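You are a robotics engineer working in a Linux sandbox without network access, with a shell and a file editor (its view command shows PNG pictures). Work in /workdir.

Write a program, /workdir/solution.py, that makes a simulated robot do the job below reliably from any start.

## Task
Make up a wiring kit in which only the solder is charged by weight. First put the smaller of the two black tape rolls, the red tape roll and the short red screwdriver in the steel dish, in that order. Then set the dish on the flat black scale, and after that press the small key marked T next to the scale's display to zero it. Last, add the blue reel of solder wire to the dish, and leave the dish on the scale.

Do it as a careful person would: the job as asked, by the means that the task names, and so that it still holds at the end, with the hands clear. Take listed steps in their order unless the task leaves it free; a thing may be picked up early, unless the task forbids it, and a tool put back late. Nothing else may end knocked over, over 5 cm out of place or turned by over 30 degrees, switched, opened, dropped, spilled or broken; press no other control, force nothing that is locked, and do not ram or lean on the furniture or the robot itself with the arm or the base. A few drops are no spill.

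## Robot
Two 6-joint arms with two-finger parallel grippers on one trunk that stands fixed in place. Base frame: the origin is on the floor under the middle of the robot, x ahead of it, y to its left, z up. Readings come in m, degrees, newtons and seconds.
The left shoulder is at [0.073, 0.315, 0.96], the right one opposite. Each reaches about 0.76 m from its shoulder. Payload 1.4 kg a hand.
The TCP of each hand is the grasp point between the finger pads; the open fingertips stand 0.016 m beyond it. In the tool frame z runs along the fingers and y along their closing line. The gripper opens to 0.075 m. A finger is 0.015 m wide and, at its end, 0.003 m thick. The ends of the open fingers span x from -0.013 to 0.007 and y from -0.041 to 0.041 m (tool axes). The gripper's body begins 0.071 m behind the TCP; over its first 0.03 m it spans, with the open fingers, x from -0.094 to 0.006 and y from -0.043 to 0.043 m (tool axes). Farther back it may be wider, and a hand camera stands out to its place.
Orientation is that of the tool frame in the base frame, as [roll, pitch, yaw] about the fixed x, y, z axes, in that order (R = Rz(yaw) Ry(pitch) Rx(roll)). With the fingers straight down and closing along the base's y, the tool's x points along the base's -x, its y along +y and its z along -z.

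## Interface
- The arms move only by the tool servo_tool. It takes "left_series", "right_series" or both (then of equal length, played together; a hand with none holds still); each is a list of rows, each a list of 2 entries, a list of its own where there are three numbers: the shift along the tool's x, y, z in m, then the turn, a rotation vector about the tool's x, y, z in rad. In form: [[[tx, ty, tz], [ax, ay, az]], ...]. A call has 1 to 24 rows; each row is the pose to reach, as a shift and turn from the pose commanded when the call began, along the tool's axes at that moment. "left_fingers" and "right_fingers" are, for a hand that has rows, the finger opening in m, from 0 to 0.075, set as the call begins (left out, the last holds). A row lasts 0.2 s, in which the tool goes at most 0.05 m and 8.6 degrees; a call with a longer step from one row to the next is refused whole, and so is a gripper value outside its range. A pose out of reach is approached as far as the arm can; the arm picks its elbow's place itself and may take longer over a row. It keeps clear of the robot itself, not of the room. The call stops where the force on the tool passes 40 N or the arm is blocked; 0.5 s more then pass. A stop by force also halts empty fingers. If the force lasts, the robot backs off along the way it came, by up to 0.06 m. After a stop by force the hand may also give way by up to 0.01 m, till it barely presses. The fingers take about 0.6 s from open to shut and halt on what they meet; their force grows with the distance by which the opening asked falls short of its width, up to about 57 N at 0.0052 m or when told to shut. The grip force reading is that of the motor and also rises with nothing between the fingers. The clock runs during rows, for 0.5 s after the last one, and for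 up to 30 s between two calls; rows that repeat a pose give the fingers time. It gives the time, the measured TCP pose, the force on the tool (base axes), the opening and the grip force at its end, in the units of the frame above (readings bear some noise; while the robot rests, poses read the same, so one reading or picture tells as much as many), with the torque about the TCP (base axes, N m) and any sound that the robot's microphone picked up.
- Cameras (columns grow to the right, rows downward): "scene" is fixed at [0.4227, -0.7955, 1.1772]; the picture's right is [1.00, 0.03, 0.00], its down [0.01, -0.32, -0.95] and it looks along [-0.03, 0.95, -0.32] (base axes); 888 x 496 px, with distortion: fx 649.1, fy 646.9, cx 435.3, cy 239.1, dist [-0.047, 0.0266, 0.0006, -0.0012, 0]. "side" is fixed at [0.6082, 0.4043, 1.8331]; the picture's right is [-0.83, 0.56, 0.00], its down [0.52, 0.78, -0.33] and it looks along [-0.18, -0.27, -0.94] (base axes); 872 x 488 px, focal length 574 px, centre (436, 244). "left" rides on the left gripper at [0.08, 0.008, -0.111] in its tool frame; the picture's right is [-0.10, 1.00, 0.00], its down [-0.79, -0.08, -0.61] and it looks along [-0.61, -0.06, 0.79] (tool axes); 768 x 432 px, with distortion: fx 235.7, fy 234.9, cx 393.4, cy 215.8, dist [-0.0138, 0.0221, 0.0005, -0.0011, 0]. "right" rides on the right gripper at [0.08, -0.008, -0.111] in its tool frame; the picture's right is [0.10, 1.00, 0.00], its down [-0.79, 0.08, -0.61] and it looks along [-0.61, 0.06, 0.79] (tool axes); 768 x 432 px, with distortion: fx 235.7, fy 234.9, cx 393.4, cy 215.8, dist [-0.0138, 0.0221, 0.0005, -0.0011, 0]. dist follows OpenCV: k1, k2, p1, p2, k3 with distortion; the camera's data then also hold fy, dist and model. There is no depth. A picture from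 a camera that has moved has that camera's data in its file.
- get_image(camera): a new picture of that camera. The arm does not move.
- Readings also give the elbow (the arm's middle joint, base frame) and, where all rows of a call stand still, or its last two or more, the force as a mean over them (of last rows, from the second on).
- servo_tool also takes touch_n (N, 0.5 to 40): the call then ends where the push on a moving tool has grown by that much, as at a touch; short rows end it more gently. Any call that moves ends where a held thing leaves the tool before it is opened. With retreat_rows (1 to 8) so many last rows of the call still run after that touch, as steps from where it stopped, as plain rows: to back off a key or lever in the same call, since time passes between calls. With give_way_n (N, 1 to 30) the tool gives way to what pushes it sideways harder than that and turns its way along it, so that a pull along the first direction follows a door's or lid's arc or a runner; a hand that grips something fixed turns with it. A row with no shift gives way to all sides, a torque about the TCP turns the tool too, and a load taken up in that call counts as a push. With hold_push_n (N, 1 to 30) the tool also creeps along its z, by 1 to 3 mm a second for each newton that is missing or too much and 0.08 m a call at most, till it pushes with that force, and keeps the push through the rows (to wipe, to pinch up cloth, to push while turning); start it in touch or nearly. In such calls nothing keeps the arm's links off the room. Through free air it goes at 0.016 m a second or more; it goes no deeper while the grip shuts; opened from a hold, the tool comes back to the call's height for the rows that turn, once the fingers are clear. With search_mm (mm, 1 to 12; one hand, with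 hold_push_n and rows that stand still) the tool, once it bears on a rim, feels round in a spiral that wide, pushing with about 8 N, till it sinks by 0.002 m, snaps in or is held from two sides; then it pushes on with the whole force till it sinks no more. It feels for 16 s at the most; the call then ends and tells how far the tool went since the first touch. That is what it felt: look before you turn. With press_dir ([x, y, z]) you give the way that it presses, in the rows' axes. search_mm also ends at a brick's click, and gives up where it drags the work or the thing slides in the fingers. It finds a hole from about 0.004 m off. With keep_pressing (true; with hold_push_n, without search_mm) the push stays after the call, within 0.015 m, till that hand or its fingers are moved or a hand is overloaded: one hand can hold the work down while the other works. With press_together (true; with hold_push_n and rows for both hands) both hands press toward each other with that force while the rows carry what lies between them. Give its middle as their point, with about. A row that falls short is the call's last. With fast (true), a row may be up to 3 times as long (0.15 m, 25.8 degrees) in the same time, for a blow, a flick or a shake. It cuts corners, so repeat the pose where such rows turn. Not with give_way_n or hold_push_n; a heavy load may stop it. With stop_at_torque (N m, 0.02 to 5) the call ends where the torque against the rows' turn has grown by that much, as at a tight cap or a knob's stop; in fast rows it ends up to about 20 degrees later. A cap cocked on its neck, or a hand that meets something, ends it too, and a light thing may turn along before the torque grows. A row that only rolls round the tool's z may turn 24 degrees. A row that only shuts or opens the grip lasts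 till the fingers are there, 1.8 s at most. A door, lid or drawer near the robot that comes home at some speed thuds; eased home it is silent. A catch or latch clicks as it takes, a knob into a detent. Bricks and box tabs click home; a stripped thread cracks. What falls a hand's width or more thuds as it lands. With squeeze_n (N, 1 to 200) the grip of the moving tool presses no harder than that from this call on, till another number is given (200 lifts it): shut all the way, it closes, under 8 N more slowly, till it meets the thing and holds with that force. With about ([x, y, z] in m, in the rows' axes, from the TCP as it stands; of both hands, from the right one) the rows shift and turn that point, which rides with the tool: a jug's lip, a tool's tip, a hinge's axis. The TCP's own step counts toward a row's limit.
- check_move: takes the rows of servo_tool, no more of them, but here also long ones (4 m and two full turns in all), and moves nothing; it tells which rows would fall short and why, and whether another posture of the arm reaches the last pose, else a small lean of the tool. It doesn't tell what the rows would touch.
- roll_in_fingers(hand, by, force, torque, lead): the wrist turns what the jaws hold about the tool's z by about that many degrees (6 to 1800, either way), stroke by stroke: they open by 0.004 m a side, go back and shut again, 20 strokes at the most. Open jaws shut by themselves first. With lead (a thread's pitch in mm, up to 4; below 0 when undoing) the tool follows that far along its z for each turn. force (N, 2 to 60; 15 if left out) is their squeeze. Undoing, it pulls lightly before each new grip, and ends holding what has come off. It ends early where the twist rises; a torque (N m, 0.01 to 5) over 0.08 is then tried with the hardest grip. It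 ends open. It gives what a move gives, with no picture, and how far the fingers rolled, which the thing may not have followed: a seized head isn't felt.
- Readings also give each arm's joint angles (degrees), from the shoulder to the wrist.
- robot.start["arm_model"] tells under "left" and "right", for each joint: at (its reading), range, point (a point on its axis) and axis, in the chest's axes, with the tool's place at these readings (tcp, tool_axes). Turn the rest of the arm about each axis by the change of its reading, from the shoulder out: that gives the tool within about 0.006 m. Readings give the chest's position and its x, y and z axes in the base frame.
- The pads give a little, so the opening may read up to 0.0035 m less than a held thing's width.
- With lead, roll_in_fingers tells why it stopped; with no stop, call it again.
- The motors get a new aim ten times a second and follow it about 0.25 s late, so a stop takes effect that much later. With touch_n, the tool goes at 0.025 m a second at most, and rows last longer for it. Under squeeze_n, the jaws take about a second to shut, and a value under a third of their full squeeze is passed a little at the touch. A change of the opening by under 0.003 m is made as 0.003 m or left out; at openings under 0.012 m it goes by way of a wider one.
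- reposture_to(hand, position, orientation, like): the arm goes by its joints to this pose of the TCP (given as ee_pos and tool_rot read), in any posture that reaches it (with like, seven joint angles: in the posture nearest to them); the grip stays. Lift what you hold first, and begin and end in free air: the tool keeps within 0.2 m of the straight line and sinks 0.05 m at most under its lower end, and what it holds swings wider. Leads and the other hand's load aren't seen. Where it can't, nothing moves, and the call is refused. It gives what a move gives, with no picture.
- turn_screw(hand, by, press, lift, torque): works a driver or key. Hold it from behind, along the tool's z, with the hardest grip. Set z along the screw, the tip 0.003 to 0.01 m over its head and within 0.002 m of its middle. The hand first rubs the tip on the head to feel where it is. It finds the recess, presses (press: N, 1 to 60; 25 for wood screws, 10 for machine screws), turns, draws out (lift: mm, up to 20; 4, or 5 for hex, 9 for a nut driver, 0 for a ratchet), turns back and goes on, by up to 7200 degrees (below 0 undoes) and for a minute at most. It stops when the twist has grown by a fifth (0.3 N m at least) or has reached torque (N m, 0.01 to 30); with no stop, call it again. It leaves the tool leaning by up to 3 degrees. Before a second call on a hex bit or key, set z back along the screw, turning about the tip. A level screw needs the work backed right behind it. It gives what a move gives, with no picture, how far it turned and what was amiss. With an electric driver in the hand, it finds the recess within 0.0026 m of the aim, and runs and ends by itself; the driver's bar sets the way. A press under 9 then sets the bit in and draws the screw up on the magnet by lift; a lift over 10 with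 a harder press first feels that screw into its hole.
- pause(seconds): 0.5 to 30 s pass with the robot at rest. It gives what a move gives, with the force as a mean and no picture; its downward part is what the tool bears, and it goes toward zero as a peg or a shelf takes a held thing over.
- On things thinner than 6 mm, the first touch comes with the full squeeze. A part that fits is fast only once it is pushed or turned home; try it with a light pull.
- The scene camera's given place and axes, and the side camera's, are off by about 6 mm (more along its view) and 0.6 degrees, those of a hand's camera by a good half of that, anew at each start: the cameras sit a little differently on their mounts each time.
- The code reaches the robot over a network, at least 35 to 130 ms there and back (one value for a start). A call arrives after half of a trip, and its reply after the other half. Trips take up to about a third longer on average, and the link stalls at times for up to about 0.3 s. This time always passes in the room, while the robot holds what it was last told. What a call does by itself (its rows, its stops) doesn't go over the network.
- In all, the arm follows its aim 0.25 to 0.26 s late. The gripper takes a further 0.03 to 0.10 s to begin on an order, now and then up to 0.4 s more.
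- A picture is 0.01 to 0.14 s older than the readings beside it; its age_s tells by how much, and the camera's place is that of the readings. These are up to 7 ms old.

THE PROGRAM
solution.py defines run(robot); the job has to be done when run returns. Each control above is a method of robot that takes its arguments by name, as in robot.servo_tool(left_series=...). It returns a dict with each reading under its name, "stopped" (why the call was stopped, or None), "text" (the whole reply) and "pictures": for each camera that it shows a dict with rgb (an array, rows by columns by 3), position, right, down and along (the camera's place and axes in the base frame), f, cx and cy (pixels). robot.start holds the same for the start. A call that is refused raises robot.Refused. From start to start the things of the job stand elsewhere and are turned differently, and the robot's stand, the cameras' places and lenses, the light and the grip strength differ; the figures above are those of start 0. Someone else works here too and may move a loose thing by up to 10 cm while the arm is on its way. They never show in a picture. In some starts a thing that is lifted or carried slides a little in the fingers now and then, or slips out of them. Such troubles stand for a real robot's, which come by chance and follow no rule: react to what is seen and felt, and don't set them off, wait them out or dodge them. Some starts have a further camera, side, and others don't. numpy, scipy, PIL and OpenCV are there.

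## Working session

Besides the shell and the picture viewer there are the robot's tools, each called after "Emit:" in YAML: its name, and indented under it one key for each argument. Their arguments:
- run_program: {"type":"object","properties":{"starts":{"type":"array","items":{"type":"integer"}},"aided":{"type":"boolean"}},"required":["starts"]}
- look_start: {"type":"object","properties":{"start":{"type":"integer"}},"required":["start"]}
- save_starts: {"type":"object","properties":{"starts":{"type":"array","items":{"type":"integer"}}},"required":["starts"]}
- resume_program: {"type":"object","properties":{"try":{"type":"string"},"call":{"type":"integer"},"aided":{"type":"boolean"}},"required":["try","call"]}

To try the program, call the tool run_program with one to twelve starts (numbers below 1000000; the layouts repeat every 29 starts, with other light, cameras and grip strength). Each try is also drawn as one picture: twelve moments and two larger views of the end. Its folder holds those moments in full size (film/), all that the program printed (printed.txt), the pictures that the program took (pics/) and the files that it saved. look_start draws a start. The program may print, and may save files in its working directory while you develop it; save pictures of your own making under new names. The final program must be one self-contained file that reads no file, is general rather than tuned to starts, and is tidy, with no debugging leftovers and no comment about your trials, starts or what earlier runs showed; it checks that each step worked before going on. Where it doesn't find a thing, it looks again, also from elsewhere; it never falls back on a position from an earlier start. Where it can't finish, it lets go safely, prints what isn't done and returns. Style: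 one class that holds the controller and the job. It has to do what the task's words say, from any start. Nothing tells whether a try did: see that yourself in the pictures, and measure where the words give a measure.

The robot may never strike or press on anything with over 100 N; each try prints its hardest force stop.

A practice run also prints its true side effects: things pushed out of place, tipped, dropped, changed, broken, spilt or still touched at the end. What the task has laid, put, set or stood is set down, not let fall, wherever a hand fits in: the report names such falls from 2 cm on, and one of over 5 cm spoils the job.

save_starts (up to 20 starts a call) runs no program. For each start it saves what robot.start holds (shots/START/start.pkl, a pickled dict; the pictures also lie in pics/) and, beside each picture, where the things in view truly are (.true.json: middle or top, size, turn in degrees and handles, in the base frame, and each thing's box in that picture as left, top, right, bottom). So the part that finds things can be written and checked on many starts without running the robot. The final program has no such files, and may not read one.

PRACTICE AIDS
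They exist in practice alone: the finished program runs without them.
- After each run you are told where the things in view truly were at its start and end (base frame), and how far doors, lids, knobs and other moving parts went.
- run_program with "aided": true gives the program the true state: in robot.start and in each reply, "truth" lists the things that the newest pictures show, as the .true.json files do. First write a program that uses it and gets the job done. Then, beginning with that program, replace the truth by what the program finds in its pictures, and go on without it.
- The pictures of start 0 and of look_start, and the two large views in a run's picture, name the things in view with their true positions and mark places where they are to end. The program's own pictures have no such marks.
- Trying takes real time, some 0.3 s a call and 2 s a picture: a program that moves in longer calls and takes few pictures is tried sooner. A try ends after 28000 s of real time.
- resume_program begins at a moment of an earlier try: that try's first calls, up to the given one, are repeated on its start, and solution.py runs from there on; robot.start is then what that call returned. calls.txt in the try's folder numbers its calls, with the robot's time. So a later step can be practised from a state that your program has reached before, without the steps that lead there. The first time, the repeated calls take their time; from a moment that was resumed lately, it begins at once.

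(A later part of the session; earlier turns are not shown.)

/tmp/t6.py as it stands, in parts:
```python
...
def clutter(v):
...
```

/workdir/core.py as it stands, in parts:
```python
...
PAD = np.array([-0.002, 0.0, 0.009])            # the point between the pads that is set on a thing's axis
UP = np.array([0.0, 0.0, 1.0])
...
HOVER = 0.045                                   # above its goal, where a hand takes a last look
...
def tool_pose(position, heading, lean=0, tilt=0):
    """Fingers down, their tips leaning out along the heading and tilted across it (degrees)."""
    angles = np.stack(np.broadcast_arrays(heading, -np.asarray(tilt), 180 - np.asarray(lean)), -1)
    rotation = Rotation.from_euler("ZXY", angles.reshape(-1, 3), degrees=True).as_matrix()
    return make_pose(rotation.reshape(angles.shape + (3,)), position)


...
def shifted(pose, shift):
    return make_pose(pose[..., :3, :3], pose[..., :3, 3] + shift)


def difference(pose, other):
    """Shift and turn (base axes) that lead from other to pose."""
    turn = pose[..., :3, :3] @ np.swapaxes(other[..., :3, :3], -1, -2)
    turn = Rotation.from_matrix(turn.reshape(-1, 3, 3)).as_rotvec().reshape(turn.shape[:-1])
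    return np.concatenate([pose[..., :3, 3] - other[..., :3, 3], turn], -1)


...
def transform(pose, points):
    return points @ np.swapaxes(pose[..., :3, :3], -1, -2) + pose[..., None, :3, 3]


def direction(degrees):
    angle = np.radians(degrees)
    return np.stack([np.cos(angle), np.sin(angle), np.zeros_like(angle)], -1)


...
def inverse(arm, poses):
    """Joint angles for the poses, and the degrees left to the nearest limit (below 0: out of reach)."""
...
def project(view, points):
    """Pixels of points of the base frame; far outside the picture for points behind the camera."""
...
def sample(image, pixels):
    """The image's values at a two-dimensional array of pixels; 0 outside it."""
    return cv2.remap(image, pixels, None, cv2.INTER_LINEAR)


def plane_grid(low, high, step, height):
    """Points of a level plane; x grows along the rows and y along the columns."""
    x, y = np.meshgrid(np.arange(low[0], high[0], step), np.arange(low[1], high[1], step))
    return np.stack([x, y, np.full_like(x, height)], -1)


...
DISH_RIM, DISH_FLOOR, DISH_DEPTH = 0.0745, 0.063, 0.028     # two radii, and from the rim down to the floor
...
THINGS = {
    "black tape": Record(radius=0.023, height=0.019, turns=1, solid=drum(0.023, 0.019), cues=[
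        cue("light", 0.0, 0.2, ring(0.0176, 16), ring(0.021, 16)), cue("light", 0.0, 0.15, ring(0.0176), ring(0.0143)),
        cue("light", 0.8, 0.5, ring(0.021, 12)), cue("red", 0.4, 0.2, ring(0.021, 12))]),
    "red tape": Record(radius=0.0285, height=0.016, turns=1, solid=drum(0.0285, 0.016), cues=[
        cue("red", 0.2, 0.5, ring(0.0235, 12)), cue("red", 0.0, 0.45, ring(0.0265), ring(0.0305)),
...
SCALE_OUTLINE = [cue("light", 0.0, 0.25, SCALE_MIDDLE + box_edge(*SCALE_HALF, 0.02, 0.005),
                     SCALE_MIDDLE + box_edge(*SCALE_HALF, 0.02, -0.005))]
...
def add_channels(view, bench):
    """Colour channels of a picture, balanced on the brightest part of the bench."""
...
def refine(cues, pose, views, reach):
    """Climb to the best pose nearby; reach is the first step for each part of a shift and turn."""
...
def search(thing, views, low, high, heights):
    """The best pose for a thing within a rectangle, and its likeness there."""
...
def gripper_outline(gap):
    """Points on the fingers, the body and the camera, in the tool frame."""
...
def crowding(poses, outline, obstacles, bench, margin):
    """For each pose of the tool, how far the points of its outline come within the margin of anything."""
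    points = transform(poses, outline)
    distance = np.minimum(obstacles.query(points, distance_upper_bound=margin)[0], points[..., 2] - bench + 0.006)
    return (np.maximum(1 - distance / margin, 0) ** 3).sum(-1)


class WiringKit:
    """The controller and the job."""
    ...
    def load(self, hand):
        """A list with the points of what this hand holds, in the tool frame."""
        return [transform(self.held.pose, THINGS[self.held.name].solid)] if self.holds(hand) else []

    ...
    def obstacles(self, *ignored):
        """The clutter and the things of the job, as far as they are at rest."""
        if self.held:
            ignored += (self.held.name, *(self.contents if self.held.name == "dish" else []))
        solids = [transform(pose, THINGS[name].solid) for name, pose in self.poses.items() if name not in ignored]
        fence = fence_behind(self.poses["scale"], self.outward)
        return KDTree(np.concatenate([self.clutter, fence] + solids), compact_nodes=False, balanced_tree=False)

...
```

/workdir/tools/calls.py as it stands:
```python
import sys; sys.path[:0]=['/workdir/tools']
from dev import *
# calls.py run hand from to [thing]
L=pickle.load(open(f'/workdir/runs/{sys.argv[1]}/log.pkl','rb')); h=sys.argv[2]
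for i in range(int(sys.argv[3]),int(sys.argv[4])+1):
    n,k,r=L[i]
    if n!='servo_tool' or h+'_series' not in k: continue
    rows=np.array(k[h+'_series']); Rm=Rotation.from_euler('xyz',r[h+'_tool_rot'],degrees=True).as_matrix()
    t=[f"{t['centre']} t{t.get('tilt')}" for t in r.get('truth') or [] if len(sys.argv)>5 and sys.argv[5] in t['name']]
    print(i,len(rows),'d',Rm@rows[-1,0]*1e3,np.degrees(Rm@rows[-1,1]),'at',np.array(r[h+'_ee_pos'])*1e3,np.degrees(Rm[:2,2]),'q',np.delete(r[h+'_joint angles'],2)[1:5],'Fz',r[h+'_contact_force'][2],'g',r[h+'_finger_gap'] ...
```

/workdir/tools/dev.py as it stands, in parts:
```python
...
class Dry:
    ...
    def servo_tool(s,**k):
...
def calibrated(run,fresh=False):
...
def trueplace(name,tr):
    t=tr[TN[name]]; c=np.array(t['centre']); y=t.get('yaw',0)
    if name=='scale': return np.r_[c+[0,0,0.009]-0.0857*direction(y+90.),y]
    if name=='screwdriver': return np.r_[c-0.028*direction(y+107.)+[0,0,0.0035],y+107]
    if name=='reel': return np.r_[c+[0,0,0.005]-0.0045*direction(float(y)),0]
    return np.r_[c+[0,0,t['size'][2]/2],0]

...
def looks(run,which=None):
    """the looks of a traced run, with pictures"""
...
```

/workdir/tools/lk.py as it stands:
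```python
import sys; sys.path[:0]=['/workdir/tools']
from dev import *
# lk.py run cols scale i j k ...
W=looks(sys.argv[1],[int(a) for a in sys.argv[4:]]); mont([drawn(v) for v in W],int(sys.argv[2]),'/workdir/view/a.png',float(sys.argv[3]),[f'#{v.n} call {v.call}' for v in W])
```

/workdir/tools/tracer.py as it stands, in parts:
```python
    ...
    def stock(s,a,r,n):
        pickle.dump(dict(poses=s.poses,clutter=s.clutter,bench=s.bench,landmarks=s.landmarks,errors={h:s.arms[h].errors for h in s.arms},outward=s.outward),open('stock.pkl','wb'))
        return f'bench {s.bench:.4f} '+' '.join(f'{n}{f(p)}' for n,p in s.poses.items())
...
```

```bash
cd /workdir; cat > /tmp/v2.py <<'E'
import sys; sys.path[:0]=['/workdir/tools']
from dev import *
L=pickle.load(open('runs/010_start0/log.pkl','rb')); k=WiringKit(Record(start=L[0][2])); S=pickle.load(open('runs/010_start0/stock.pkl','rb'))
k.poses,k.clutter,k.bench,k.outward=S['poses'],S['clutter'],S['bench'],S['outward']
p=k.poses['screwdriver']; ob=k.obstacles('screwdriver','black tape','red tape')
for lean in range(27,55,3):
    g=tool_pose([0,0,0],8,lean,0); g=shifted(g,p[:3,3]+[0.004,0,0]-g[:3,:3]@PAD)
    q,m=inverse(k.arms['left'],np.array([g,shifted(g,HOVER*UP)]))
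    pts=transform(g,gripper_outline(0.047)); cam=pts[pts[:,0]<0.62]
    print(lean,np.degrees(q[:,2]),m,'cam low',(cam[:,2].min()-k.bench)*1e3,'dist',ob.query(cam)[0].min()*1e3,crowding(g[None],gripper_outline(0.047),ob,k.bench,0.018))
E
python3 /tmp/v2.py; python3 tools/calls.py 010_start0 left 186 196 dish;  python3 tools/calls.py 010_start0 left 186 196 screwdr | sed 's/.* g /g /'
```

```text
27 [14. 14.] [-136.7 -169.4] cam low 61.09672302335978 dist 1.88802143088335 [8.5]
30 [14. 14.] [ -66.3 -100. ] cam low 53.592745612791816 dist 2.852699282012359 [9.]
33 [27.8 14. ] [ 13.8 -16.1] cam low 45.978679501439416 dist 2.5877268337342847 [10.1]
36 [42.5 37.3] [28.5 23.3] cam low 38.275394315266496 dist 1.9019859269400108 [11.9]
39 [51.8 48.3] [37.8 34.3] cam low 30.504004223519843 dist 1.3395235559293766 [12.5]
42 [59.  56.5] [45.  42.5] cam low 22.685810066257915 dist 3.4202818141228613 [13.4]
45 [65.1 63.1] [51.1 49.1] cam low 14.842240970229902 dist 4.2739093709841605 [14.9]
48 [70.3 68.9] [56.3 54.9] cam low 6.994795613128324 dist 1.3643072209084723 [15.9]
51 [74.9 73.9] [57.8 59.9] cam low -0.8350167027925126 dist 1.7585360939135526 [18.6]
54 [78.9 78.4] [58.5 64.2] cam low -8.625735006217994 dist 2.540628029577833 [22.1]
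186 3 d [  0.1   0.6 -17.1] [ 0.2 -0.2 -0.5] at [351.1 330.8 828.6] [22.5  1. ] q [ -0.7 148.4   9.4  92.7] Fz 2.7 g 0.024 [0.423, 0.327, 0.783] t2  
187 1 d [-2.5  0.  -3.1] [ 0.1  0.7 -0.1] at [346.8 331.4 825.5] [22.   1.1] q [ -0.8 149.2   9.2  92.6] Fz 1.5 g 0.024 [0.423, 0.327, 0.783] t2  
188 3 d [  1.9  -0.6 -16.1] [0.  0.2 0.1] at [349.1 331.5 811. ] [21.9  1.2] q [  3.  150.    4.7  92.7] Fz 2.3 g 0.024 [0.423, 0.327, 0.783] t2  
189 2 d [ -0.3  -0.7 -13.6] [-0.1  0.1  0.1] at [350.3 331.3 797.5] [21.9  1.2] q [  6.7 150.9   0.   92.7] Fz 0.4 g 0.024 [0.423, 0.327, 0.783] t2  
190 1 d [-1.5 -0.5 -0. ] [-0.1  0.1  0.1] at [348.8 330.8 796.4] [21.7  1.2] q [  6.7 151.1   0.1  92.7] Fz 1.6 g 0.024 [0.423, 0.327, 0.783] t2  
191 1 d [0. 0. 0.] [0. 0. 0.] at [350.3 331.1 797.1] [22.1  1.2] q [  6.7 151.1  -0.3  92.8] Fz 1.3 g 0.0036 [0.421, 0.327, 0.784] t4  
192 6 d [ 4.1  0.1 44.8] [0. 0. 0.] at [324.5 330.9 824.5] [16.5  1.2] q [ -2.1 148.2  17.4  92.4] Fz -7.5 g 0.0036 [0.392, 0.326, 0.802] t4  
194 18 d [-35.  -88.8  97. ] [-1.3  3.9 -4.1] at [287.5 239.9 917.1] [13.2 -0.9] q [-14.9 133.3  49.3  95.6] Fz -3.8 g 0.0036 [0.352, 0.233, 0.891] t8  
195 17 d [ -19.7 -257.6    4.9] [ -2.6  -3.  -11. ] at [326.8 -14.1 916.3] [16.  -5.2] q [ 25.9  89.1  51.7 101. ] Fz -5.6 g 0.0036 [0.391, -0.03, 0.891] t4  
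196 17 d [  14.9 -140.   -72.2] [-0.8 -1.4 -4.8] at [ 353.7 -150.5  845.1] [16.8 -6.5] q [ 63.7  40.5  62.2 102.3] Fz -4.5 g 0.0036 [0.417, -0.171, 0.818] t4  
g 0.024 [0.44, 0.32, 0.803] t85  
g 0.024 [0.44, 0.32, 0.803] t85  
g 0.024 [0.44, 0.32, 0.803] t85  
g 0.024 [0.44, 0.32, 0.803] t85  
g 0.024 [0.44, 0.32, 0.803] t85  
g 0.0036 [0.406, 0.29, 0.787] t89  
g 0.0036 [0.377, 0.29, 0.807] t82  
g 0.0036 [0.336, 0.198, 0.895] t75  
g 0.0036 [0.368, -0.061, 0.895] t78  
g 0.0036 [0.391, -0.199, 0.821] t79  
```

```bash
cd /workdir; cat > /tmp/v3.py <<'E'
import sys; sys.path[:0]=['/workdir/tools']
from dev import *
L=pickle.load(open('runs/010_start0/log.pkl','rb')); k=WiringKit(Record(start=L[0][2])); S=pickle.load(open('runs/010_start0/stock.pkl','rb'))
k.poses,k.clutter,k.bench,k.outward=S['poses'],S['clutter'],S['bench'],S['outward']
p=k.poses['screwdriver']; ob=k.obstacles('screwdriver','black tape','red tape')
sc=2200; x0,y1=0.84,0.48
def px(P): return np.int32(np.c_[(y1-P[:,1])*sc,(x0-P[:,0])*sc])
im=np.full((1100,1000,3),255,np.uint8); C=k.clutter[np.argsort(k.clutter[:,2])]
col=cv2.applyColorMap(np.uint8(np.clip((C[:,2]-k.bench)/0.12,0,1)*255)[:,None],cv2.COLORMAP_JET)[:,0]
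for q,c in zip(px(C),col): cv2.rectangle(im,q-4,q+4,c.tolist(),-1)
g=tool_pose([0,0,0],8,39,0); g=shifted(g,p[:3,3]+[0.004,0,0]-g[:3,:3]@PAD)
pts=transform(g,gripper_outline(0.047)); d=ob.query(pts)[0]
for q,dd,P in zip(px(pts),d,pts):
    cv2.circle(im,q,3,(0,0,0) if dd>0.012 else (255,0,255),-1)
    if dd<0.008: print((P*1e3).round(),round(dd*1e3,1))
for n in ['screwdriver','black tape','red tape','dish']:
    for q in px(transform(k.poses[n],THINGS[n].solid)): cv2.circle(im,q,1,(90,90,90),-1)
cv2.imwrite('view/b.png',cv2.resize(im,None,fx=0.7,fy=0.7,interpolation=cv2.INTER_AREA))
E
python3 /tmp/v3.py; python3 tools/lk.py 010_start0 2 0.9 11 14 12 13
```

```text
[646. 245. 821.] 2.6
[643. 265. 821.] 2.0
[640. 285. 821.] 4.5
[637. 305. 821.] 3.0
[635. 325. 821.] 1.9
[575. 261. 810.] 1.3
[531. 280. 802.] 7.2
[693. 329. 766.] 2.8
[689. 329. 762.] 5.0
[685. 328. 759.] 6.3
[692. 331. 775.] 1.3
[686. 330. 770.] 5.9
[680. 329. 765.] 5.1
[692. 333. 783.] 2.0
[684. 332. 777.] 6.2
[676. 330. 770.] 4.1
[681. 333. 785.] 7.4
[670. 332. 776.] 5.0
[674. 265. 783.] 6.5
[665. 334. 783.] 5.7
[668. 261. 791.] 1.5
[662. 257. 800.] 2.3
[655. 253. 808.] 2.6
```

View /workdir/view/b.png

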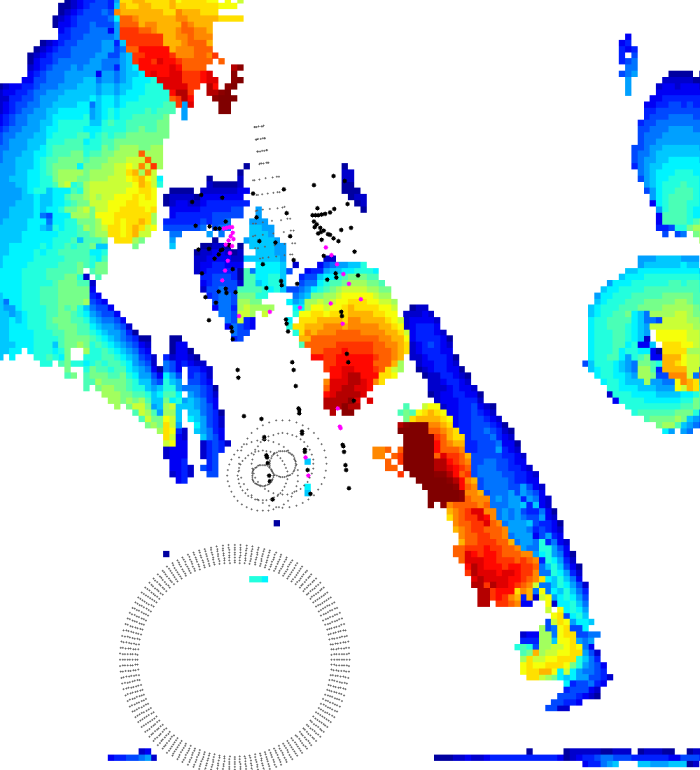

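View /workdir/view/a.png

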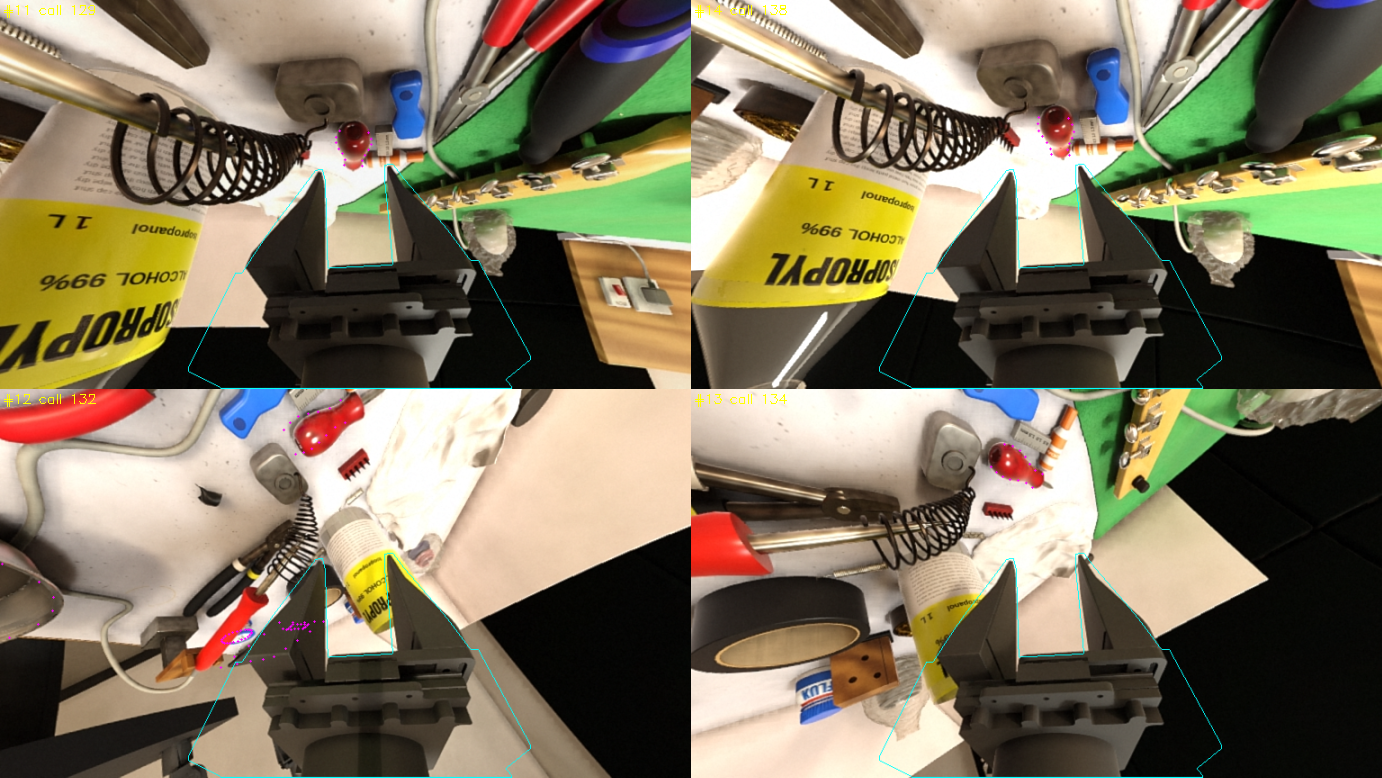

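```bash
cd /workdir; cat tools/hook.py; sed -n 188,196p runs/010_start0/calls.txt | cut -c1-150; cat > solution.py <<'E'
import numpy as np
def show(r,tag):
    T=[(t['name'][:9],t['centre'],t.get('tilt')) for t in r.get('truth') or [] if any(w in t['name'] for w in('dish','short screw','insulating'))]
    print(tag,r['left_finger_gap'],r['left_gripper_force'],r['left_ee_pos'],r['left_tool_rot'],*T)
def run(robot):
    show(robot.start,'start')
    for g in (0.013,0.010,0.007,0.004,0.0):
        r=robot.servo_tool(left_series=[[[0,0,0],[0,0,0]]],left_fingers=g); show(r,g)
    show(robot.get_image(camera='left')|{k:v for k,v in r.items() if k!='truth'},'pic')
E
```

```text
# development only: records every call of the robot
import pickle, time, numpy as np
class Recorder:
    def __init__(s,robot):
        s._r=robot; s.Refused=robot.Refused; s.start=robot.start; s.log=[('start',{},robot.start)]; s.truth={}
        s._see(robot.start); s.out=open('log.txt','w'); s.t0=time.time()
    def _see(s,r):
        for t in r.get('truth') or []:
            n=t['name']
            if n=='insulating tape': n='black tape' if t['size'][0]<0.05 else 'red tape'
            s.truth[n]=dict(t,call=len(s.log)-1)
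    def note(s,*a): print(f'[{len(s.log)-1} {time.time()-s.t0:.0f}s]',*a,file=s.out,flush=True)
    def __getattr__(s,name):
        f=getattr(s._r,name)
        def g(**k):
            r=f(**k); s.log.append((name,k,r)); s._see(r); return r
        return g
    def save(s):
        L=[]
        for n,k,r in s.log:
            r=dict(r); r['pictures']={c:{a:b for a,b in p.items() if a!='rgb'} for c,p in (r.get('pictures') or {}).items()}; L.append((n,k,r))
        pickle.dump(L,open('log.pkl','wb'))
def load(run):
    import cv2
    L=pickle.load(open(run+'/log.pkl','rb'))
    import glob
    F={c:sorted(glob.glob(f'{run}/pics/*_{c}.png'),key=lambda f:int(f.split('/')[-1].split('_')[0])) for c in ('left','right','side','scene')}
    for i,(n,k,r) in enumerate(L):
        for c,p in r['pictures'].items():
            if F[c]: p['rgb']=cv2.imread(F[c].pop(0))[...,::-1].copy()
    return L
class Replay:
    class Refused(Exception): pass
    class End(BaseException): pass
    def __init__(s,run,stop=None):
        s.L=load(run); s.start=s.L[0][2]; s.i=0; s.stop=stop or len(s.L)-1; s.truth={}; s.log=[0]; s._see(s.start)
    _see=Recorder._see
    def note(s,*a): print(f'[{s.i}]',*a)
    def __getattr__(s,name):
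        if name.startswith('_'): raise AttributeError(name)
        def g(**k):
            if s.i>=s.stop: raise Replay.End
            s.i+=1; s.log.append(0); n,_,r=s.L[s.i]; assert n==name,(s.i,n,name); s._see(r); return r
        return g
188 333.2 s servo_tool
189 334.2 s servo_tool
190 335.1 s servo_tool
191 336.1 s servo_tool
192 338.0 s servo_tool
193 338.1 s get_image
194 343.0 s servo_tool
195 347.1 s servo_tool
196 351.1 s servo_tool
```

Emit:
resume_program:
  try: "010_start0"
  call: 190
  aided: true

```text
start 0: the program ran to its end; ended at 341 s after 6 calls; force stops 0; side effects: parts dish is still touched; picture: runs/011_start0/film.png
truly, at the start (base frame, m): insulating tape middle [0.543, 0.308, 0.786], turned -90.0 degrees; steel parts dish middle [0.424, 0.327, 0.783], turned -92.0 degrees; insulating tape middle [0.552, 0.295, 0.768], turned -90.0 degrees; short screwdriver middle [0.732, 0.303, 0.77], turned -99.0 degrees; kitchen scale middle [0.462, -0.168, 0.769], turned 115.0 degrees; kitchen scale tare button middle [0.517, -0.082, 0.779], slid to -0.0 (shut 0.0, open 0.002); solder reel middle [0.458, 0.009, 0.783], turned -106.0 degrees; handle rest middle [0.439, 0.13, 0.808], turned -152.0 degrees; guitar string middle [0.501, 0.509, 0.767]; guitar string middle [0.502, 0.577, 0.777]; soldering iron middle [0.559, 0.195, 0.837], turned 28.0 degrees; slip-joint pliers handle middle [0.545, 0.146, 0.768], turned to 0.0 degrees (shut 0.0, open 28.0); guitar string middle [0.543, 0.591, 0.776]; guitar string middle [0.488, 0.753, 0.815]; slip-joint pliers middle [0.555, 0.172, 0.768], turned -155.0 degrees; guitar string middle [0.491, 0.757, 0.813]
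truly, at the end (base frame, m): insulating tape middle [0.455, 0.315, 0.787], turned -147.0 degrees; steel parts dish middle [0.42, 0.326, 0.783], turned -92.0 degrees; insulating tape middle [0.415, 0.354, 0.785], turned 138.0 degrees; short screwdriver middle [0.428, 0.306, 0.804], turned 40.0 degrees; kitchen scale middle [0.462, -0.168, 0.769], turned 115.0 degrees; kitchen scale tare button middle [0.517, -0.082, 0.779], slid to -0.0 (shut 0.0, open 0.002); solder reel middle [0.458, 0.009, 0.783], turned -106.0 degrees; handle rest middle [0.439, 0.13, 0.808], turned -152.0 degrees; guitar string middle [0.501, 0.509, 0.767]; soldering iron middle [0.566, 0.198, 0.836], turned 28.0 degrees; long-nose pliers handle middle [0.597, 0.351, 0.766], turned to -0.0 degrees (shut 0.0, open 28.0); slip-joint pliers middle [0.555, 0.172, 0.768], turned -155.0 degrees; long-nose pliers middle [0.617, 0.366, 0.766], turned -177.0 degrees; tape scrap middle [0.597, 0.282, 0.766], turned -90.0 degrees; slip-joint pliers handle middle [0.545, 0.146, 0.768], turned to 0.0 degrees (shut 0.0, open 28.0); guitar string middle [0.502, 0.577, 0.777]
truly, parts that move: kitchen scale tare button slides from 0 (shut) to 2 (open) mm: -0 at the start, -0 to -0 on the way, -0 at the end; slip-joint pliers handle turns from 0 (shut) to 28 (open) degrees: 0 at the start, 0 to 0 on the way, 0 at the end; long-nose pliers handle turns from 0 (shut) to 28 (open) degrees: -0 at the start, -0 to -0 on the way, -0 at the end; sixth tuner key turns from 0 (shut) to 360 (open) degrees: -0 at the start, -0 to -0 on the way, 0 at the end; fifth tuner key turns from 0 (shut) to 360 (open) degrees: -0 at the start, -0 to -0 on the way, 0 at the end
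start 0.024 0.1 [0.3486, 0.3309, 0.7963] [157.7, -1.0, 90.7] ('insulatin', [0.458, 0.318, 0.785], 2) ('steel par', [0.423, 0.327, 0.783], 2) ('insulatin', [0.412, 0.359, 0.785], 2) ('short scr', [0.44, 0.32, 0.803], 85)
0.013 0.013 0.6 [0.3489, 0.3308, 0.7964] [157.6, -0.9, 90.7] ('insulatin', [0.457, 0.318, 0.785], 2) ('steel par', [0.422, 0.327, 0.783], 2) ('insulatin', [0.412, 0.359, 0.785], 2) ('short scr', [0.432, 0.313, 0.803], 87)
0.01 0.01 0.6 [0.35, 0.3307, 0.7969] [157.4, -0.9, 90.7] ('insulatin', [0.457, 0.318, 0.786], 2) ('steel par', [0.422, 0.327, 0.783], 2) ('insulatin', [0.412, 0.359, 0.785], 2) ('short scr', [0.431, 0.313, 0.803], 87)
0.007 0.0073 1.1 [0.3501, 0.3315, 0.7972] [157.4, -1.1, 90.7] ('insulatin', [0.456, 0.318, 0.786], 2) ('steel par', [0.421, 0.327, 0.783], 2) ('insulatin', [0.411, 0.359, 0.785], 2) ('short scr', [0.431, 0.312, 0.804], 87)
0.004 0.0043 4.6 [0.3502, 0.3316, 0.797] [157.4, -1.2, 90.7] ('insulatin', [0.456, 0.317, 0.787], 3) ('steel par', [0.42, 0.327, 0.783], 3) ('insulatin', [0.413, 0.355, 0.784], 3) ('short scr', [0.43, 0.307, 0.804], 88)
0.0 0.0034 57.3 [0.3495, 0.3313, 0.7966] [157.6, -1.1, 90.8] ('insulatin', [0.455, 0.315, 0.787], 3) ('steel par', [0.42, 0.326, 0.783], 3) ('insulatin', [0.415, 0.354, 0.785], 3) ('short scr', [0.428, 0.306, 0.804], 88)
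pic 0.0034 57.3 [0.3495, 0.3313, 0.7966] [157.6, -1.1, 90.8] ('insulatin', [0.455, 0.315, 0.787], 3) ('steel par', [0.42, 0.326, 0.783], 3) ('insulatin', [0.415, 0.354, 0.785], 3) ('short scr', [0.428, 0.306, 0.804], 88)
```

```bash
cd /workdir; cat > solution.py <<'E'
import numpy as np
from scipy.spatial.transform import Rotation
def show(r,tag):
    T=[(t['name'][:3],t['centre'],t.get('tilt')) for t in r.get('truth') or [] if any(w in t['name'] for w in('dish','short screw','insulating'))]
    print(tag,r['time_s'],r['left_finger_gap'],r['left_gripper_force'],r['left_ee_pos'],*T)
def run(robot):
    show(robot.start,'start')
    R=Rotation.from_euler('xyz',robot.start['left_tool_rot'],degrees=True).as_matrix()
    r=robot.servo_tool(left_series=[[(R.T@[0.004,0,0]).tolist(),[0,0,0]]]); show(r,'shift')
    for s in (2,8,200):
        r=robot.servo_tool(left_series=[[[0,0,0],[0,0,0]]],left_fingers=0,squeeze_n=s); show(r,s)
E
```

```text
(no output)
```

Emit:
resume_program:
  try: "010_start0"
  call: 190
  aided: true

```text
start 0: the program ran to its end; ended at 340 s after 4 calls; force stops 0; side effects: parts dish is still touched; picture: runs/012_start0/film.png
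truly, at the start (base frame, m): insulating tape middle [0.543, 0.308, 0.786], turned -90.0 degrees; steel parts dish middle [0.424, 0.327, 0.783], turned -92.0 degrees; insulating tape middle [0.552, 0.295, 0.768], turned -90.0 degrees; short screwdriver middle [0.732, 0.303, 0.77], turned -99.0 degrees; kitchen scale middle [0.462, -0.168, 0.769], turned 115.0 degrees; kitchen scale tare button middle [0.517, -0.082, 0.779], slid to -0.0 (shut 0.0, open 0.002); solder reel middle [0.458, 0.009, 0.783], turned -106.0 degrees; handle rest middle [0.439, 0.13, 0.808], turned -152.0 degrees; guitar string middle [0.501, 0.509, 0.767]; guitar string middle [0.502, 0.577, 0.777]; soldering iron middle [0.559, 0.195, 0.837], turned 28.0 degrees; slip-joint pliers handle middle [0.545, 0.146, 0.768], turned to 0.0 degrees (shut 0.0, open 28.0); guitar string middle [0.543, 0.591, 0.776]; guitar string middle [0.488, 0.753, 0.815]; slip-joint pliers middle [0.555, 0.172, 0.768], turned -155.0 degrees; guitar string middle [0.491, 0.757, 0.813]
truly, at the end (base frame, m): insulating tape middle [0.455, 0.315, 0.787], turned -147.0 degrees; steel parts dish middle [0.422, 0.326, 0.783], turned -93.0 degrees; insulating tape middle [0.41, 0.357, 0.786], turned 145.0 degrees; short screwdriver middle [0.437, 0.316, 0.805], turned -155.0 degrees; kitchen scale middle [0.462, -0.168, 0.769], turned 115.0 degrees; kitchen scale tare button middle [0.517, -0.082, 0.779], slid to -0.0 (shut 0.0, open 0.002); solder reel middle [0.458, 0.009, 0.783], turned -106.0 degrees; handle rest middle [0.439, 0.13, 0.808], turned -152.0 degrees; guitar string middle [0.501, 0.509, 0.767]; soldering iron middle [0.565, 0.198, 0.836], turned 28.0 degrees; long-nose pliers handle middle [0.597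, 0.351, 0.766], turned to -0.0 degrees (shut 0.0, open 28.0); slip-joint pliers middle [0.555, 0.172, 0.768], turned -155.0 degrees; long-nose pliers middle [0.617, 0.366, 0.766], turned -177.0 degrees; tape scrap middle [0.597, 0.282, 0.766], turned -90.0 degrees; slip-joint pliers handle middle [0.545, 0.146, 0.768], turned to 0.0 degrees (shut 0.0, open 28.0); guitar string middle [0.502, 0.577, 0.777]
truly, parts that move: kitchen scale tare button slides from 0 (shut) to 2 (open) mm: -0 at the start, -0 to -0 on the way, -0 at the end; slip-joint pliers handle turns from 0 (shut) to 28 (open) degrees: 0 at the start, 0 to 0 on the way, 0 at the end; long-nose pliers handle turns from 0 (shut) to 28 (open) degrees: -0 at the start, -0 to -0 on the way, -0 at the end
start 335.1 0.024 0.1 [0.3486, 0.3309, 0.7963] ('ins', [0.458, 0.318, 0.785], 2) ('ste', [0.423, 0.327, 0.783], 2) ('ins', [0.412, 0.359, 0.785], 2) ('sho', [0.44, 0.32, 0.803], 85)
shift 335.9 0.024 0.1 [0.3494, 0.3314, 0.7954] ('ins', [0.458, 0.318, 0.785], 2) ('ste', [0.423, 0.327, 0.783], 2) ('ins', [0.412, 0.359, 0.785], 2) ('sho', [0.44, 0.32, 0.803], 85)
2 337.9 0.0042 20.6 [0.3521, 0.3317, 0.7966] ('ins', [0.455, 0.315, 0.787], 3) ('ste', [0.422, 0.326, 0.783], 3) ('ins', [0.41, 0.357, 0.786], 3) ('sho', [0.437, 0.316, 0.805], 86)
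8 338.8 0.0042 21.4 [0.3521, 0.3317, 0.7966] ('ins', [0.455, 0.315, 0.787], 3) ('ste', [0.422, 0.326, 0.783], 3) ('ins', [0.41, 0.357, 0.786], 3) ('sho', [0.437, 0.316, 0.805], 86)
200 339.6 0.0042 20.7 [0.3521, 0.3317, 0.7965] ('ins', [0.455, 0.315, 0.787], 3) ('ste', [0.422, 0.326, 0.783], 3) ('ins', [0.41, 0.357, 0.786], 3) ('sho', [0.437, 0.316, 0.805], 86)
```

```bash
cd /workdir; python3 - <<'E'
s=open('solution.py').read()
s=s[:s.index('    for s in')]+'''    for g,s in ((0.003,2),(0,200)):
        r=robot.servo_tool(left_series=[[[0,0,0],[0,0,0]]],left_fingers=g,squeeze_n=s); show(r,s)
'''
open('solution.py','w').write(s)
E
```

```text
(no output)
```

Emit:
resume_program:
  try: "010_start0"
  call: 190
  aided: true

```text
start 0: the program ran to its end; ended at 343 s after 3 calls; force stops 0; side effects: parts dish is still touched; picture: runs/013_start0/film.png
truly, at the start (base frame, m): insulating tape middle [0.543, 0.308, 0.786], turned -90.0 degrees; steel parts dish middle [0.424, 0.327, 0.783], turned -92.0 degrees; insulating tape middle [0.552, 0.295, 0.768], turned -90.0 degrees; short screwdriver middle [0.732, 0.303, 0.77], turned -99.0 degrees; kitchen scale middle [0.462, -0.168, 0.769], turned 115.0 degrees; kitchen scale tare button middle [0.517, -0.082, 0.779], slid to -0.0 (shut 0.0, open 0.002); solder reel middle [0.458, 0.009, 0.783], turned -106.0 degrees; handle rest middle [0.439, 0.13, 0.808], turned -152.0 degrees; guitar string middle [0.501, 0.509, 0.767]; guitar string middle [0.502, 0.577, 0.777]; soldering iron middle [0.559, 0.195, 0.837], turned 28.0 degrees; slip-joint pliers handle middle [0.545, 0.146, 0.768], turned to 0.0 degrees (shut 0.0, open 28.0); guitar string middle [0.543, 0.591, 0.776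]; guitar string middle [0.488, 0.753, 0.815]; slip-joint pliers middle [0.555, 0.172, 0.768], turned -155.0 degrees; guitar string middle [0.491, 0.757, 0.813]
truly, at the end (base frame, m): insulating tape middle [0.455, 0.315, 0.787], turned -147.0 degrees; steel parts dish middle [0.422, 0.326, 0.783], turned -93.0 degrees; insulating tape middle [0.41, 0.357, 0.786], turned 145.0 degrees; short screwdriver middle [0.437, 0.316, 0.805], turned -154.0 degrees; kitchen scale middle [0.462, -0.168, 0.769], turned 115.0 degrees; kitchen scale tare button middle [0.517, -0.082, 0.779], slid to -0.0 (shut 0.0, open 0.002); solder reel middle [0.458, 0.009, 0.783], turned -106.0 degrees; handle rest middle [0.439, 0.13, 0.808], turned -152.0 degrees; guitar string middle [0.501, 0.509, 0.767]; soldering iron middle [0.565, 0.198, 0.836], turned 28.0 degrees; long-nose pliers handle middle [0.597, 0.351, 0.766], turned to -0.0 degrees (shut 0.0, open 28.0); slip-joint pliers middle [0.555, 0.172, 0.768], turned -155.0 degrees; long-nose pliers middle [0.617, 0.366, 0.766], turned -177.0 degrees; tape scrap middle [0.597, 0.282, 0.766], turned -90.0 degrees; slip-joint pliers handle middle [0.545, 0.146, 0.768], turned to 0.0 degrees (shut 0.0, open 28.0); guitar string middle [0.502, 0.577, 0.777]
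truly, parts that move: kitchen scale tare button slides from 0 (shut) to 2 (open) mm: -0 at the start, -0 to -0 on the way, -0 at the end; slip-joint pliers handle turns from 0 (shut) to 28 (open) degrees: 0 at the start, 0 to 0 on the way, 0 at the end; long-nose pliers handle turns from 0 (shut) to 28 (open) degrees: -0 at the start, -0 to -0 on the way, -0 at the end
start 335.1 0.024 0.1 [0.3486, 0.3309, 0.7963] ('ins', [0.458, 0.318, 0.785], 2) ('ste', [0.423, 0.327, 0.783], 2) ('ins', [0.412, 0.359, 0.785], 2) ('sho', [0.44, 0.32, 0.803], 85)
shift 335.9 0.024 0.1 [0.3494, 0.3314, 0.7954] ('ins', [0.458, 0.318, 0.785], 2) ('ste', [0.423, 0.327, 0.783], 2) ('ins', [0.412, 0.359, 0.785], 2) ('sho', [0.44, 0.32, 0.803], 85)
2 337.8 0.0042 20.6 [0.3521, 0.3317, 0.7966] ('ins', [0.455, 0.315, 0.787], 3) ('ste', [0.422, 0.326, 0.783], 3) ('ins', [0.41, 0.357, 0.786], 3) ('sho', [0.437, 0.316, 0.805], 86)
200 343.4 0.0042 21.4 [0.3521, 0.3316, 0.7965] ('ins', [0.455, 0.315, 0.787], 3) ('ste', [0.422, 0.326, 0.783], 3) ('ins', [0.41, 0.357, 0.786], 3) ('sho', [0.437, 0.316, 0.805], 86)
```

```bash
cd /workdir; cat > /tmp/v4.py <<'E'
import sys; sys.path[:0]=['/workdir/tools']
from dev import *
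W=looks('010_start0',[26,27,28]); ims=[]
for v in W:
    p,s=refine(THINGS['scale'].cues,v.poses['scale'],[v],[.002,.002,0,0,0,.03]); print(s)
    g=plane_grid((-.035,-.016),(.035,.016),.0001,0)[::-1]
    im=sample(v.rgb,project(v,transform(p,g.reshape(-1,3)).reshape(g.shape)))[...,::-1].copy()
    for x in range(-30,31,5): cv2.line(im,(350+x*10,0),(350+x*10,15 if x%10 else 30),(0,255,255),1)
    for y in range(-15,16,5): cv2.line(im,(0,160-y*10),(15 if y%10 else 30,160-y*10),(0,255,255),1)
    ims.append(im)
cv2.imwrite('view/a.png',np.hstack(ims)[::1,::1])
W=looks('010_start0',[2,3,9,10,16,17,24,25,31,32])
for i in range(0,10,2):
    V=W[i:i+2]; d=V[1].poses['dish']; out=[]
    for n in ['black tape','red tape','screwdriver','reel']:
        t=THINGS[n]; fl=d[2,3]-DISH_DEPTH
        p,s=search(t,V,d[:2,3]-.06,d[:2,3]+.06,fl+t.height+np.array([0,0.014]))
        tr=trueplace(n,V[1].truth)[:2]-trueplace('dish',V[1].truth)[:2]
        out.append(f'{n[:5]} {s:.2f} {((p[:3,3]-d[:3,3])*1e3).round()} true{(tr*1e3).round()}')
    print(V[0].n,*out)
E
python3 /tmp/v4.py
```

```text
0.8733363638928522
0.7619384508368336
0.8513864200821699
2 black 0.84 [ 33. -10.  -9.] true[36. -9.] red t 0.32 [ 52. -22.  -3.] true[122. -25.] screw 0.38 [ 61. -49.   7.] true[280. -28.] reel 0.22 [-37. -44.  21.] true[  35. -314.]
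9 black 0.93 [ 35.  -9. -10.] true[35. -8.] red t 0.78 [-12.  30. -11.] true[-11.  32.] screw 0.47 [-8. 58. -9.] true[281. -28.] reel 0.18 [ 56. -61.  19.] true[  36. -314.]
16 black 0.72 [ 34.  -6. -11.] true[35. -9.] red t 0.62 [-12.  34.  -8.] true[-11.  32.] screw 0.84 [ 1. 22.  5.] true[-1. 14.] reel 0.17 [ 63. -60.  12.] true[  36. -314.]
24 black 0.71 [ 15. -26.  -8.] true[ 20. -25.] red t 0.66 [  4.  28. -15.] true[ 7. 29.] screw 0.61 [-35.   0. -14.] true[  5. -41.] reel 0.22 [-54.  38.  -6.] true[ 22. 191.]
31 black 0.60 [ 17. -31.   2.] true[ 23. -23.] red t 0.53 [  5.  27. -14.] true[ 7. 29.] screw 0.62 [21. 55. -9.] true[  8. -33.] reel 0.74 [-23. -17.  18.] true[-23. -17.]
```

View /workdir/view/a.png

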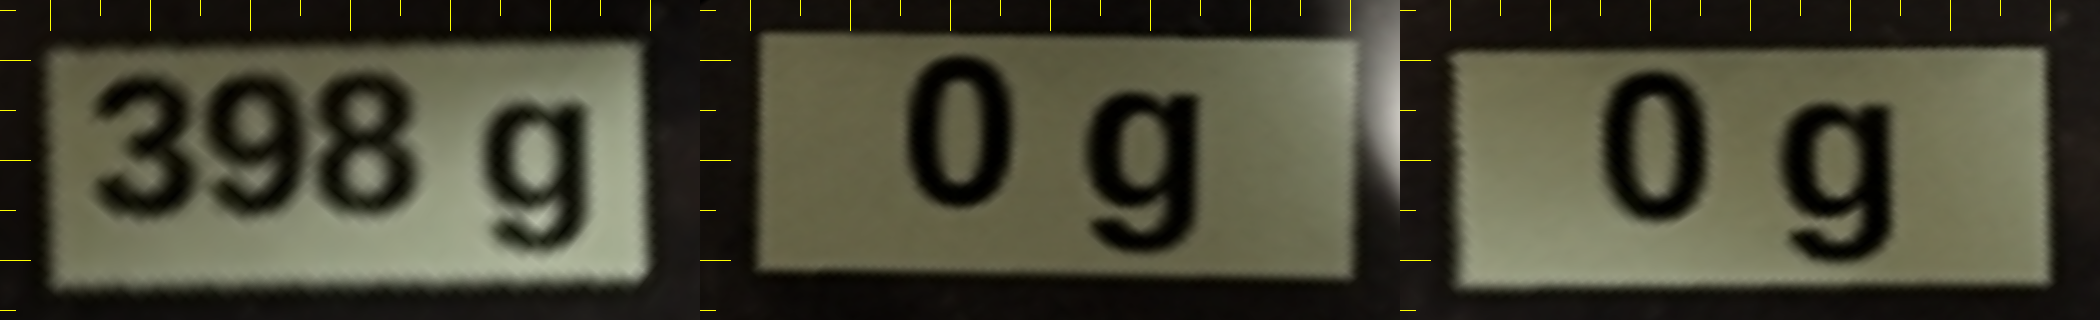

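```bash
cd /workdir; cat > /tmp/v5.py <<'E'
import sys; sys.path[:0]=['/workdir/tools']
from dev import *
rg=np.random.default_rng(1)
for i,n in [(0,'black tape'),(7,'red tape'),(11,'screwdriver'),(14,'screwdriver'),(29,'reel'),(1,'dish'),(8,'dish'),(15,'dish'),(18,'dish'),(30,'dish'),(20,'o'),(23,'o'),(26,'scale')]:
    v=looks('010_start0',[i])[0]; cues=SCALE_OUTLINE if n=='o' else THINGS[n].cues; p=v.poses['scale' if n=='o' else n]
    r=[.002,.002,0,0,0,0]; S=[]
    for k in range(40):
        q,s=refine(cues,shifted(p,rg.uniform(.02,.1)*direction(rg.uniform(0,360))),[v],r); S.append(s)
    extra=''
    if n=='dish':
        t=Rotation.from_rotvec
        q,s=refine(cues,p,[v],[.002,.002,.001,.02,.02,0]); extra=f'tilted {s:.2f} {difference(q,p)*[1e3,1e3,1e3,57,57,57]}'
    print(i,n,f'{refine(cues,p,[v],r)[1]:.2f}','wrong:',' '.join(f'{s:.2f}' for s in sorted(S)[::-1][:5]),f'median {np.median(S):.2f}',extra)
for run in ['009_start1','009_start19','009_start3']:
    R,k,V=calibrated('runs/'+run)
    for v in V: add_channels(v,k.bench)
    tp=trueplace('dish',R.truth); p,s=search(THINGS['dish'],V,tp[:2]-.04,tp[:2]+.04,[.803])
    q,s2=refine(THINGS['dish'].cues,p,V,[.001,.001,.001,.02,.02,0]); print(run,s,s2,difference(q,p)*[1e3,1e3,1e3,57,57,57])
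E
python3 /tmp/v5.py
```

```text
0 black tape 0.92 wrong: 0.48 0.48 0.47 0.47 0.47 median 0.35 
7 red tape 0.90 wrong: 0.52 0.44 0.44 0.40 0.39 median 0.27 
11 screwdriver 0.46 wrong: 0.25 0.21 0.20 0.18 0.18 median 0.09 
14 screwdriver 0.52 wrong: 0.27 0.24 0.22 0.19 0.18 median 0.12 
29 reel 0.63 wrong: 0.38 0.35 0.35 0.35 0.34 median 0.21 
1 dish 0.68 wrong: 0.42 0.39 0.37 0.37 0.37 median 0.31 tilted 0.78 [ 3.6 -0.6 -1.6  1.7  0.2 -0. ]
8 dish 0.59 wrong: 0.48 0.43 0.42 0.41 0.38 median 0.33 tilted 0.74 [ 0.6 -2.8 -1.5  2.3  0.5 -0. ]
15 dish 0.59 wrong: 0.39 0.39 0.39 0.38 0.37 median 0.34 tilted 0.67 [ 1.  -2.6  1.2  1.6  0.8 -0. ]
18 dish 0.63 wrong: 0.45 0.44 0.42 0.41 0.41 median 0.36 tilted 0.68 [ 1.  -1.7  0.6  2.5  0.9  0. ]
30 dish 0.79 wrong: 0.51 0.45 0.43 0.42 0.42 median 0.37 tilted 0.79 [0.4 0.1 0.9 0.3 0.7 0. ]
20 o 0.54 wrong: 0.43 0.43 0.43 0.42 0.39 median 0.19 
23 o 0.60 wrong: 0.65 0.61 0.58 0.56 0.52 median 0.16 
26 scale 0.86 wrong: 0.43 0.43 0.33 0.33 0.33 median 0.23 
009_start1 0.7640449310019846 0.7896758383176505 [-0.3 -1.2  0.3  2.7  0.2 -0. ]
009_start19 0.7529811116897202 0.8131630786341182 [ 0.  -1.3 -0.7  2.7  0.4 -0. ]
009_start3 0.713754958961946 0.7414021517464727 [ 0.5 -1.8 -0.4  2.4  0.6 -0. ]
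```

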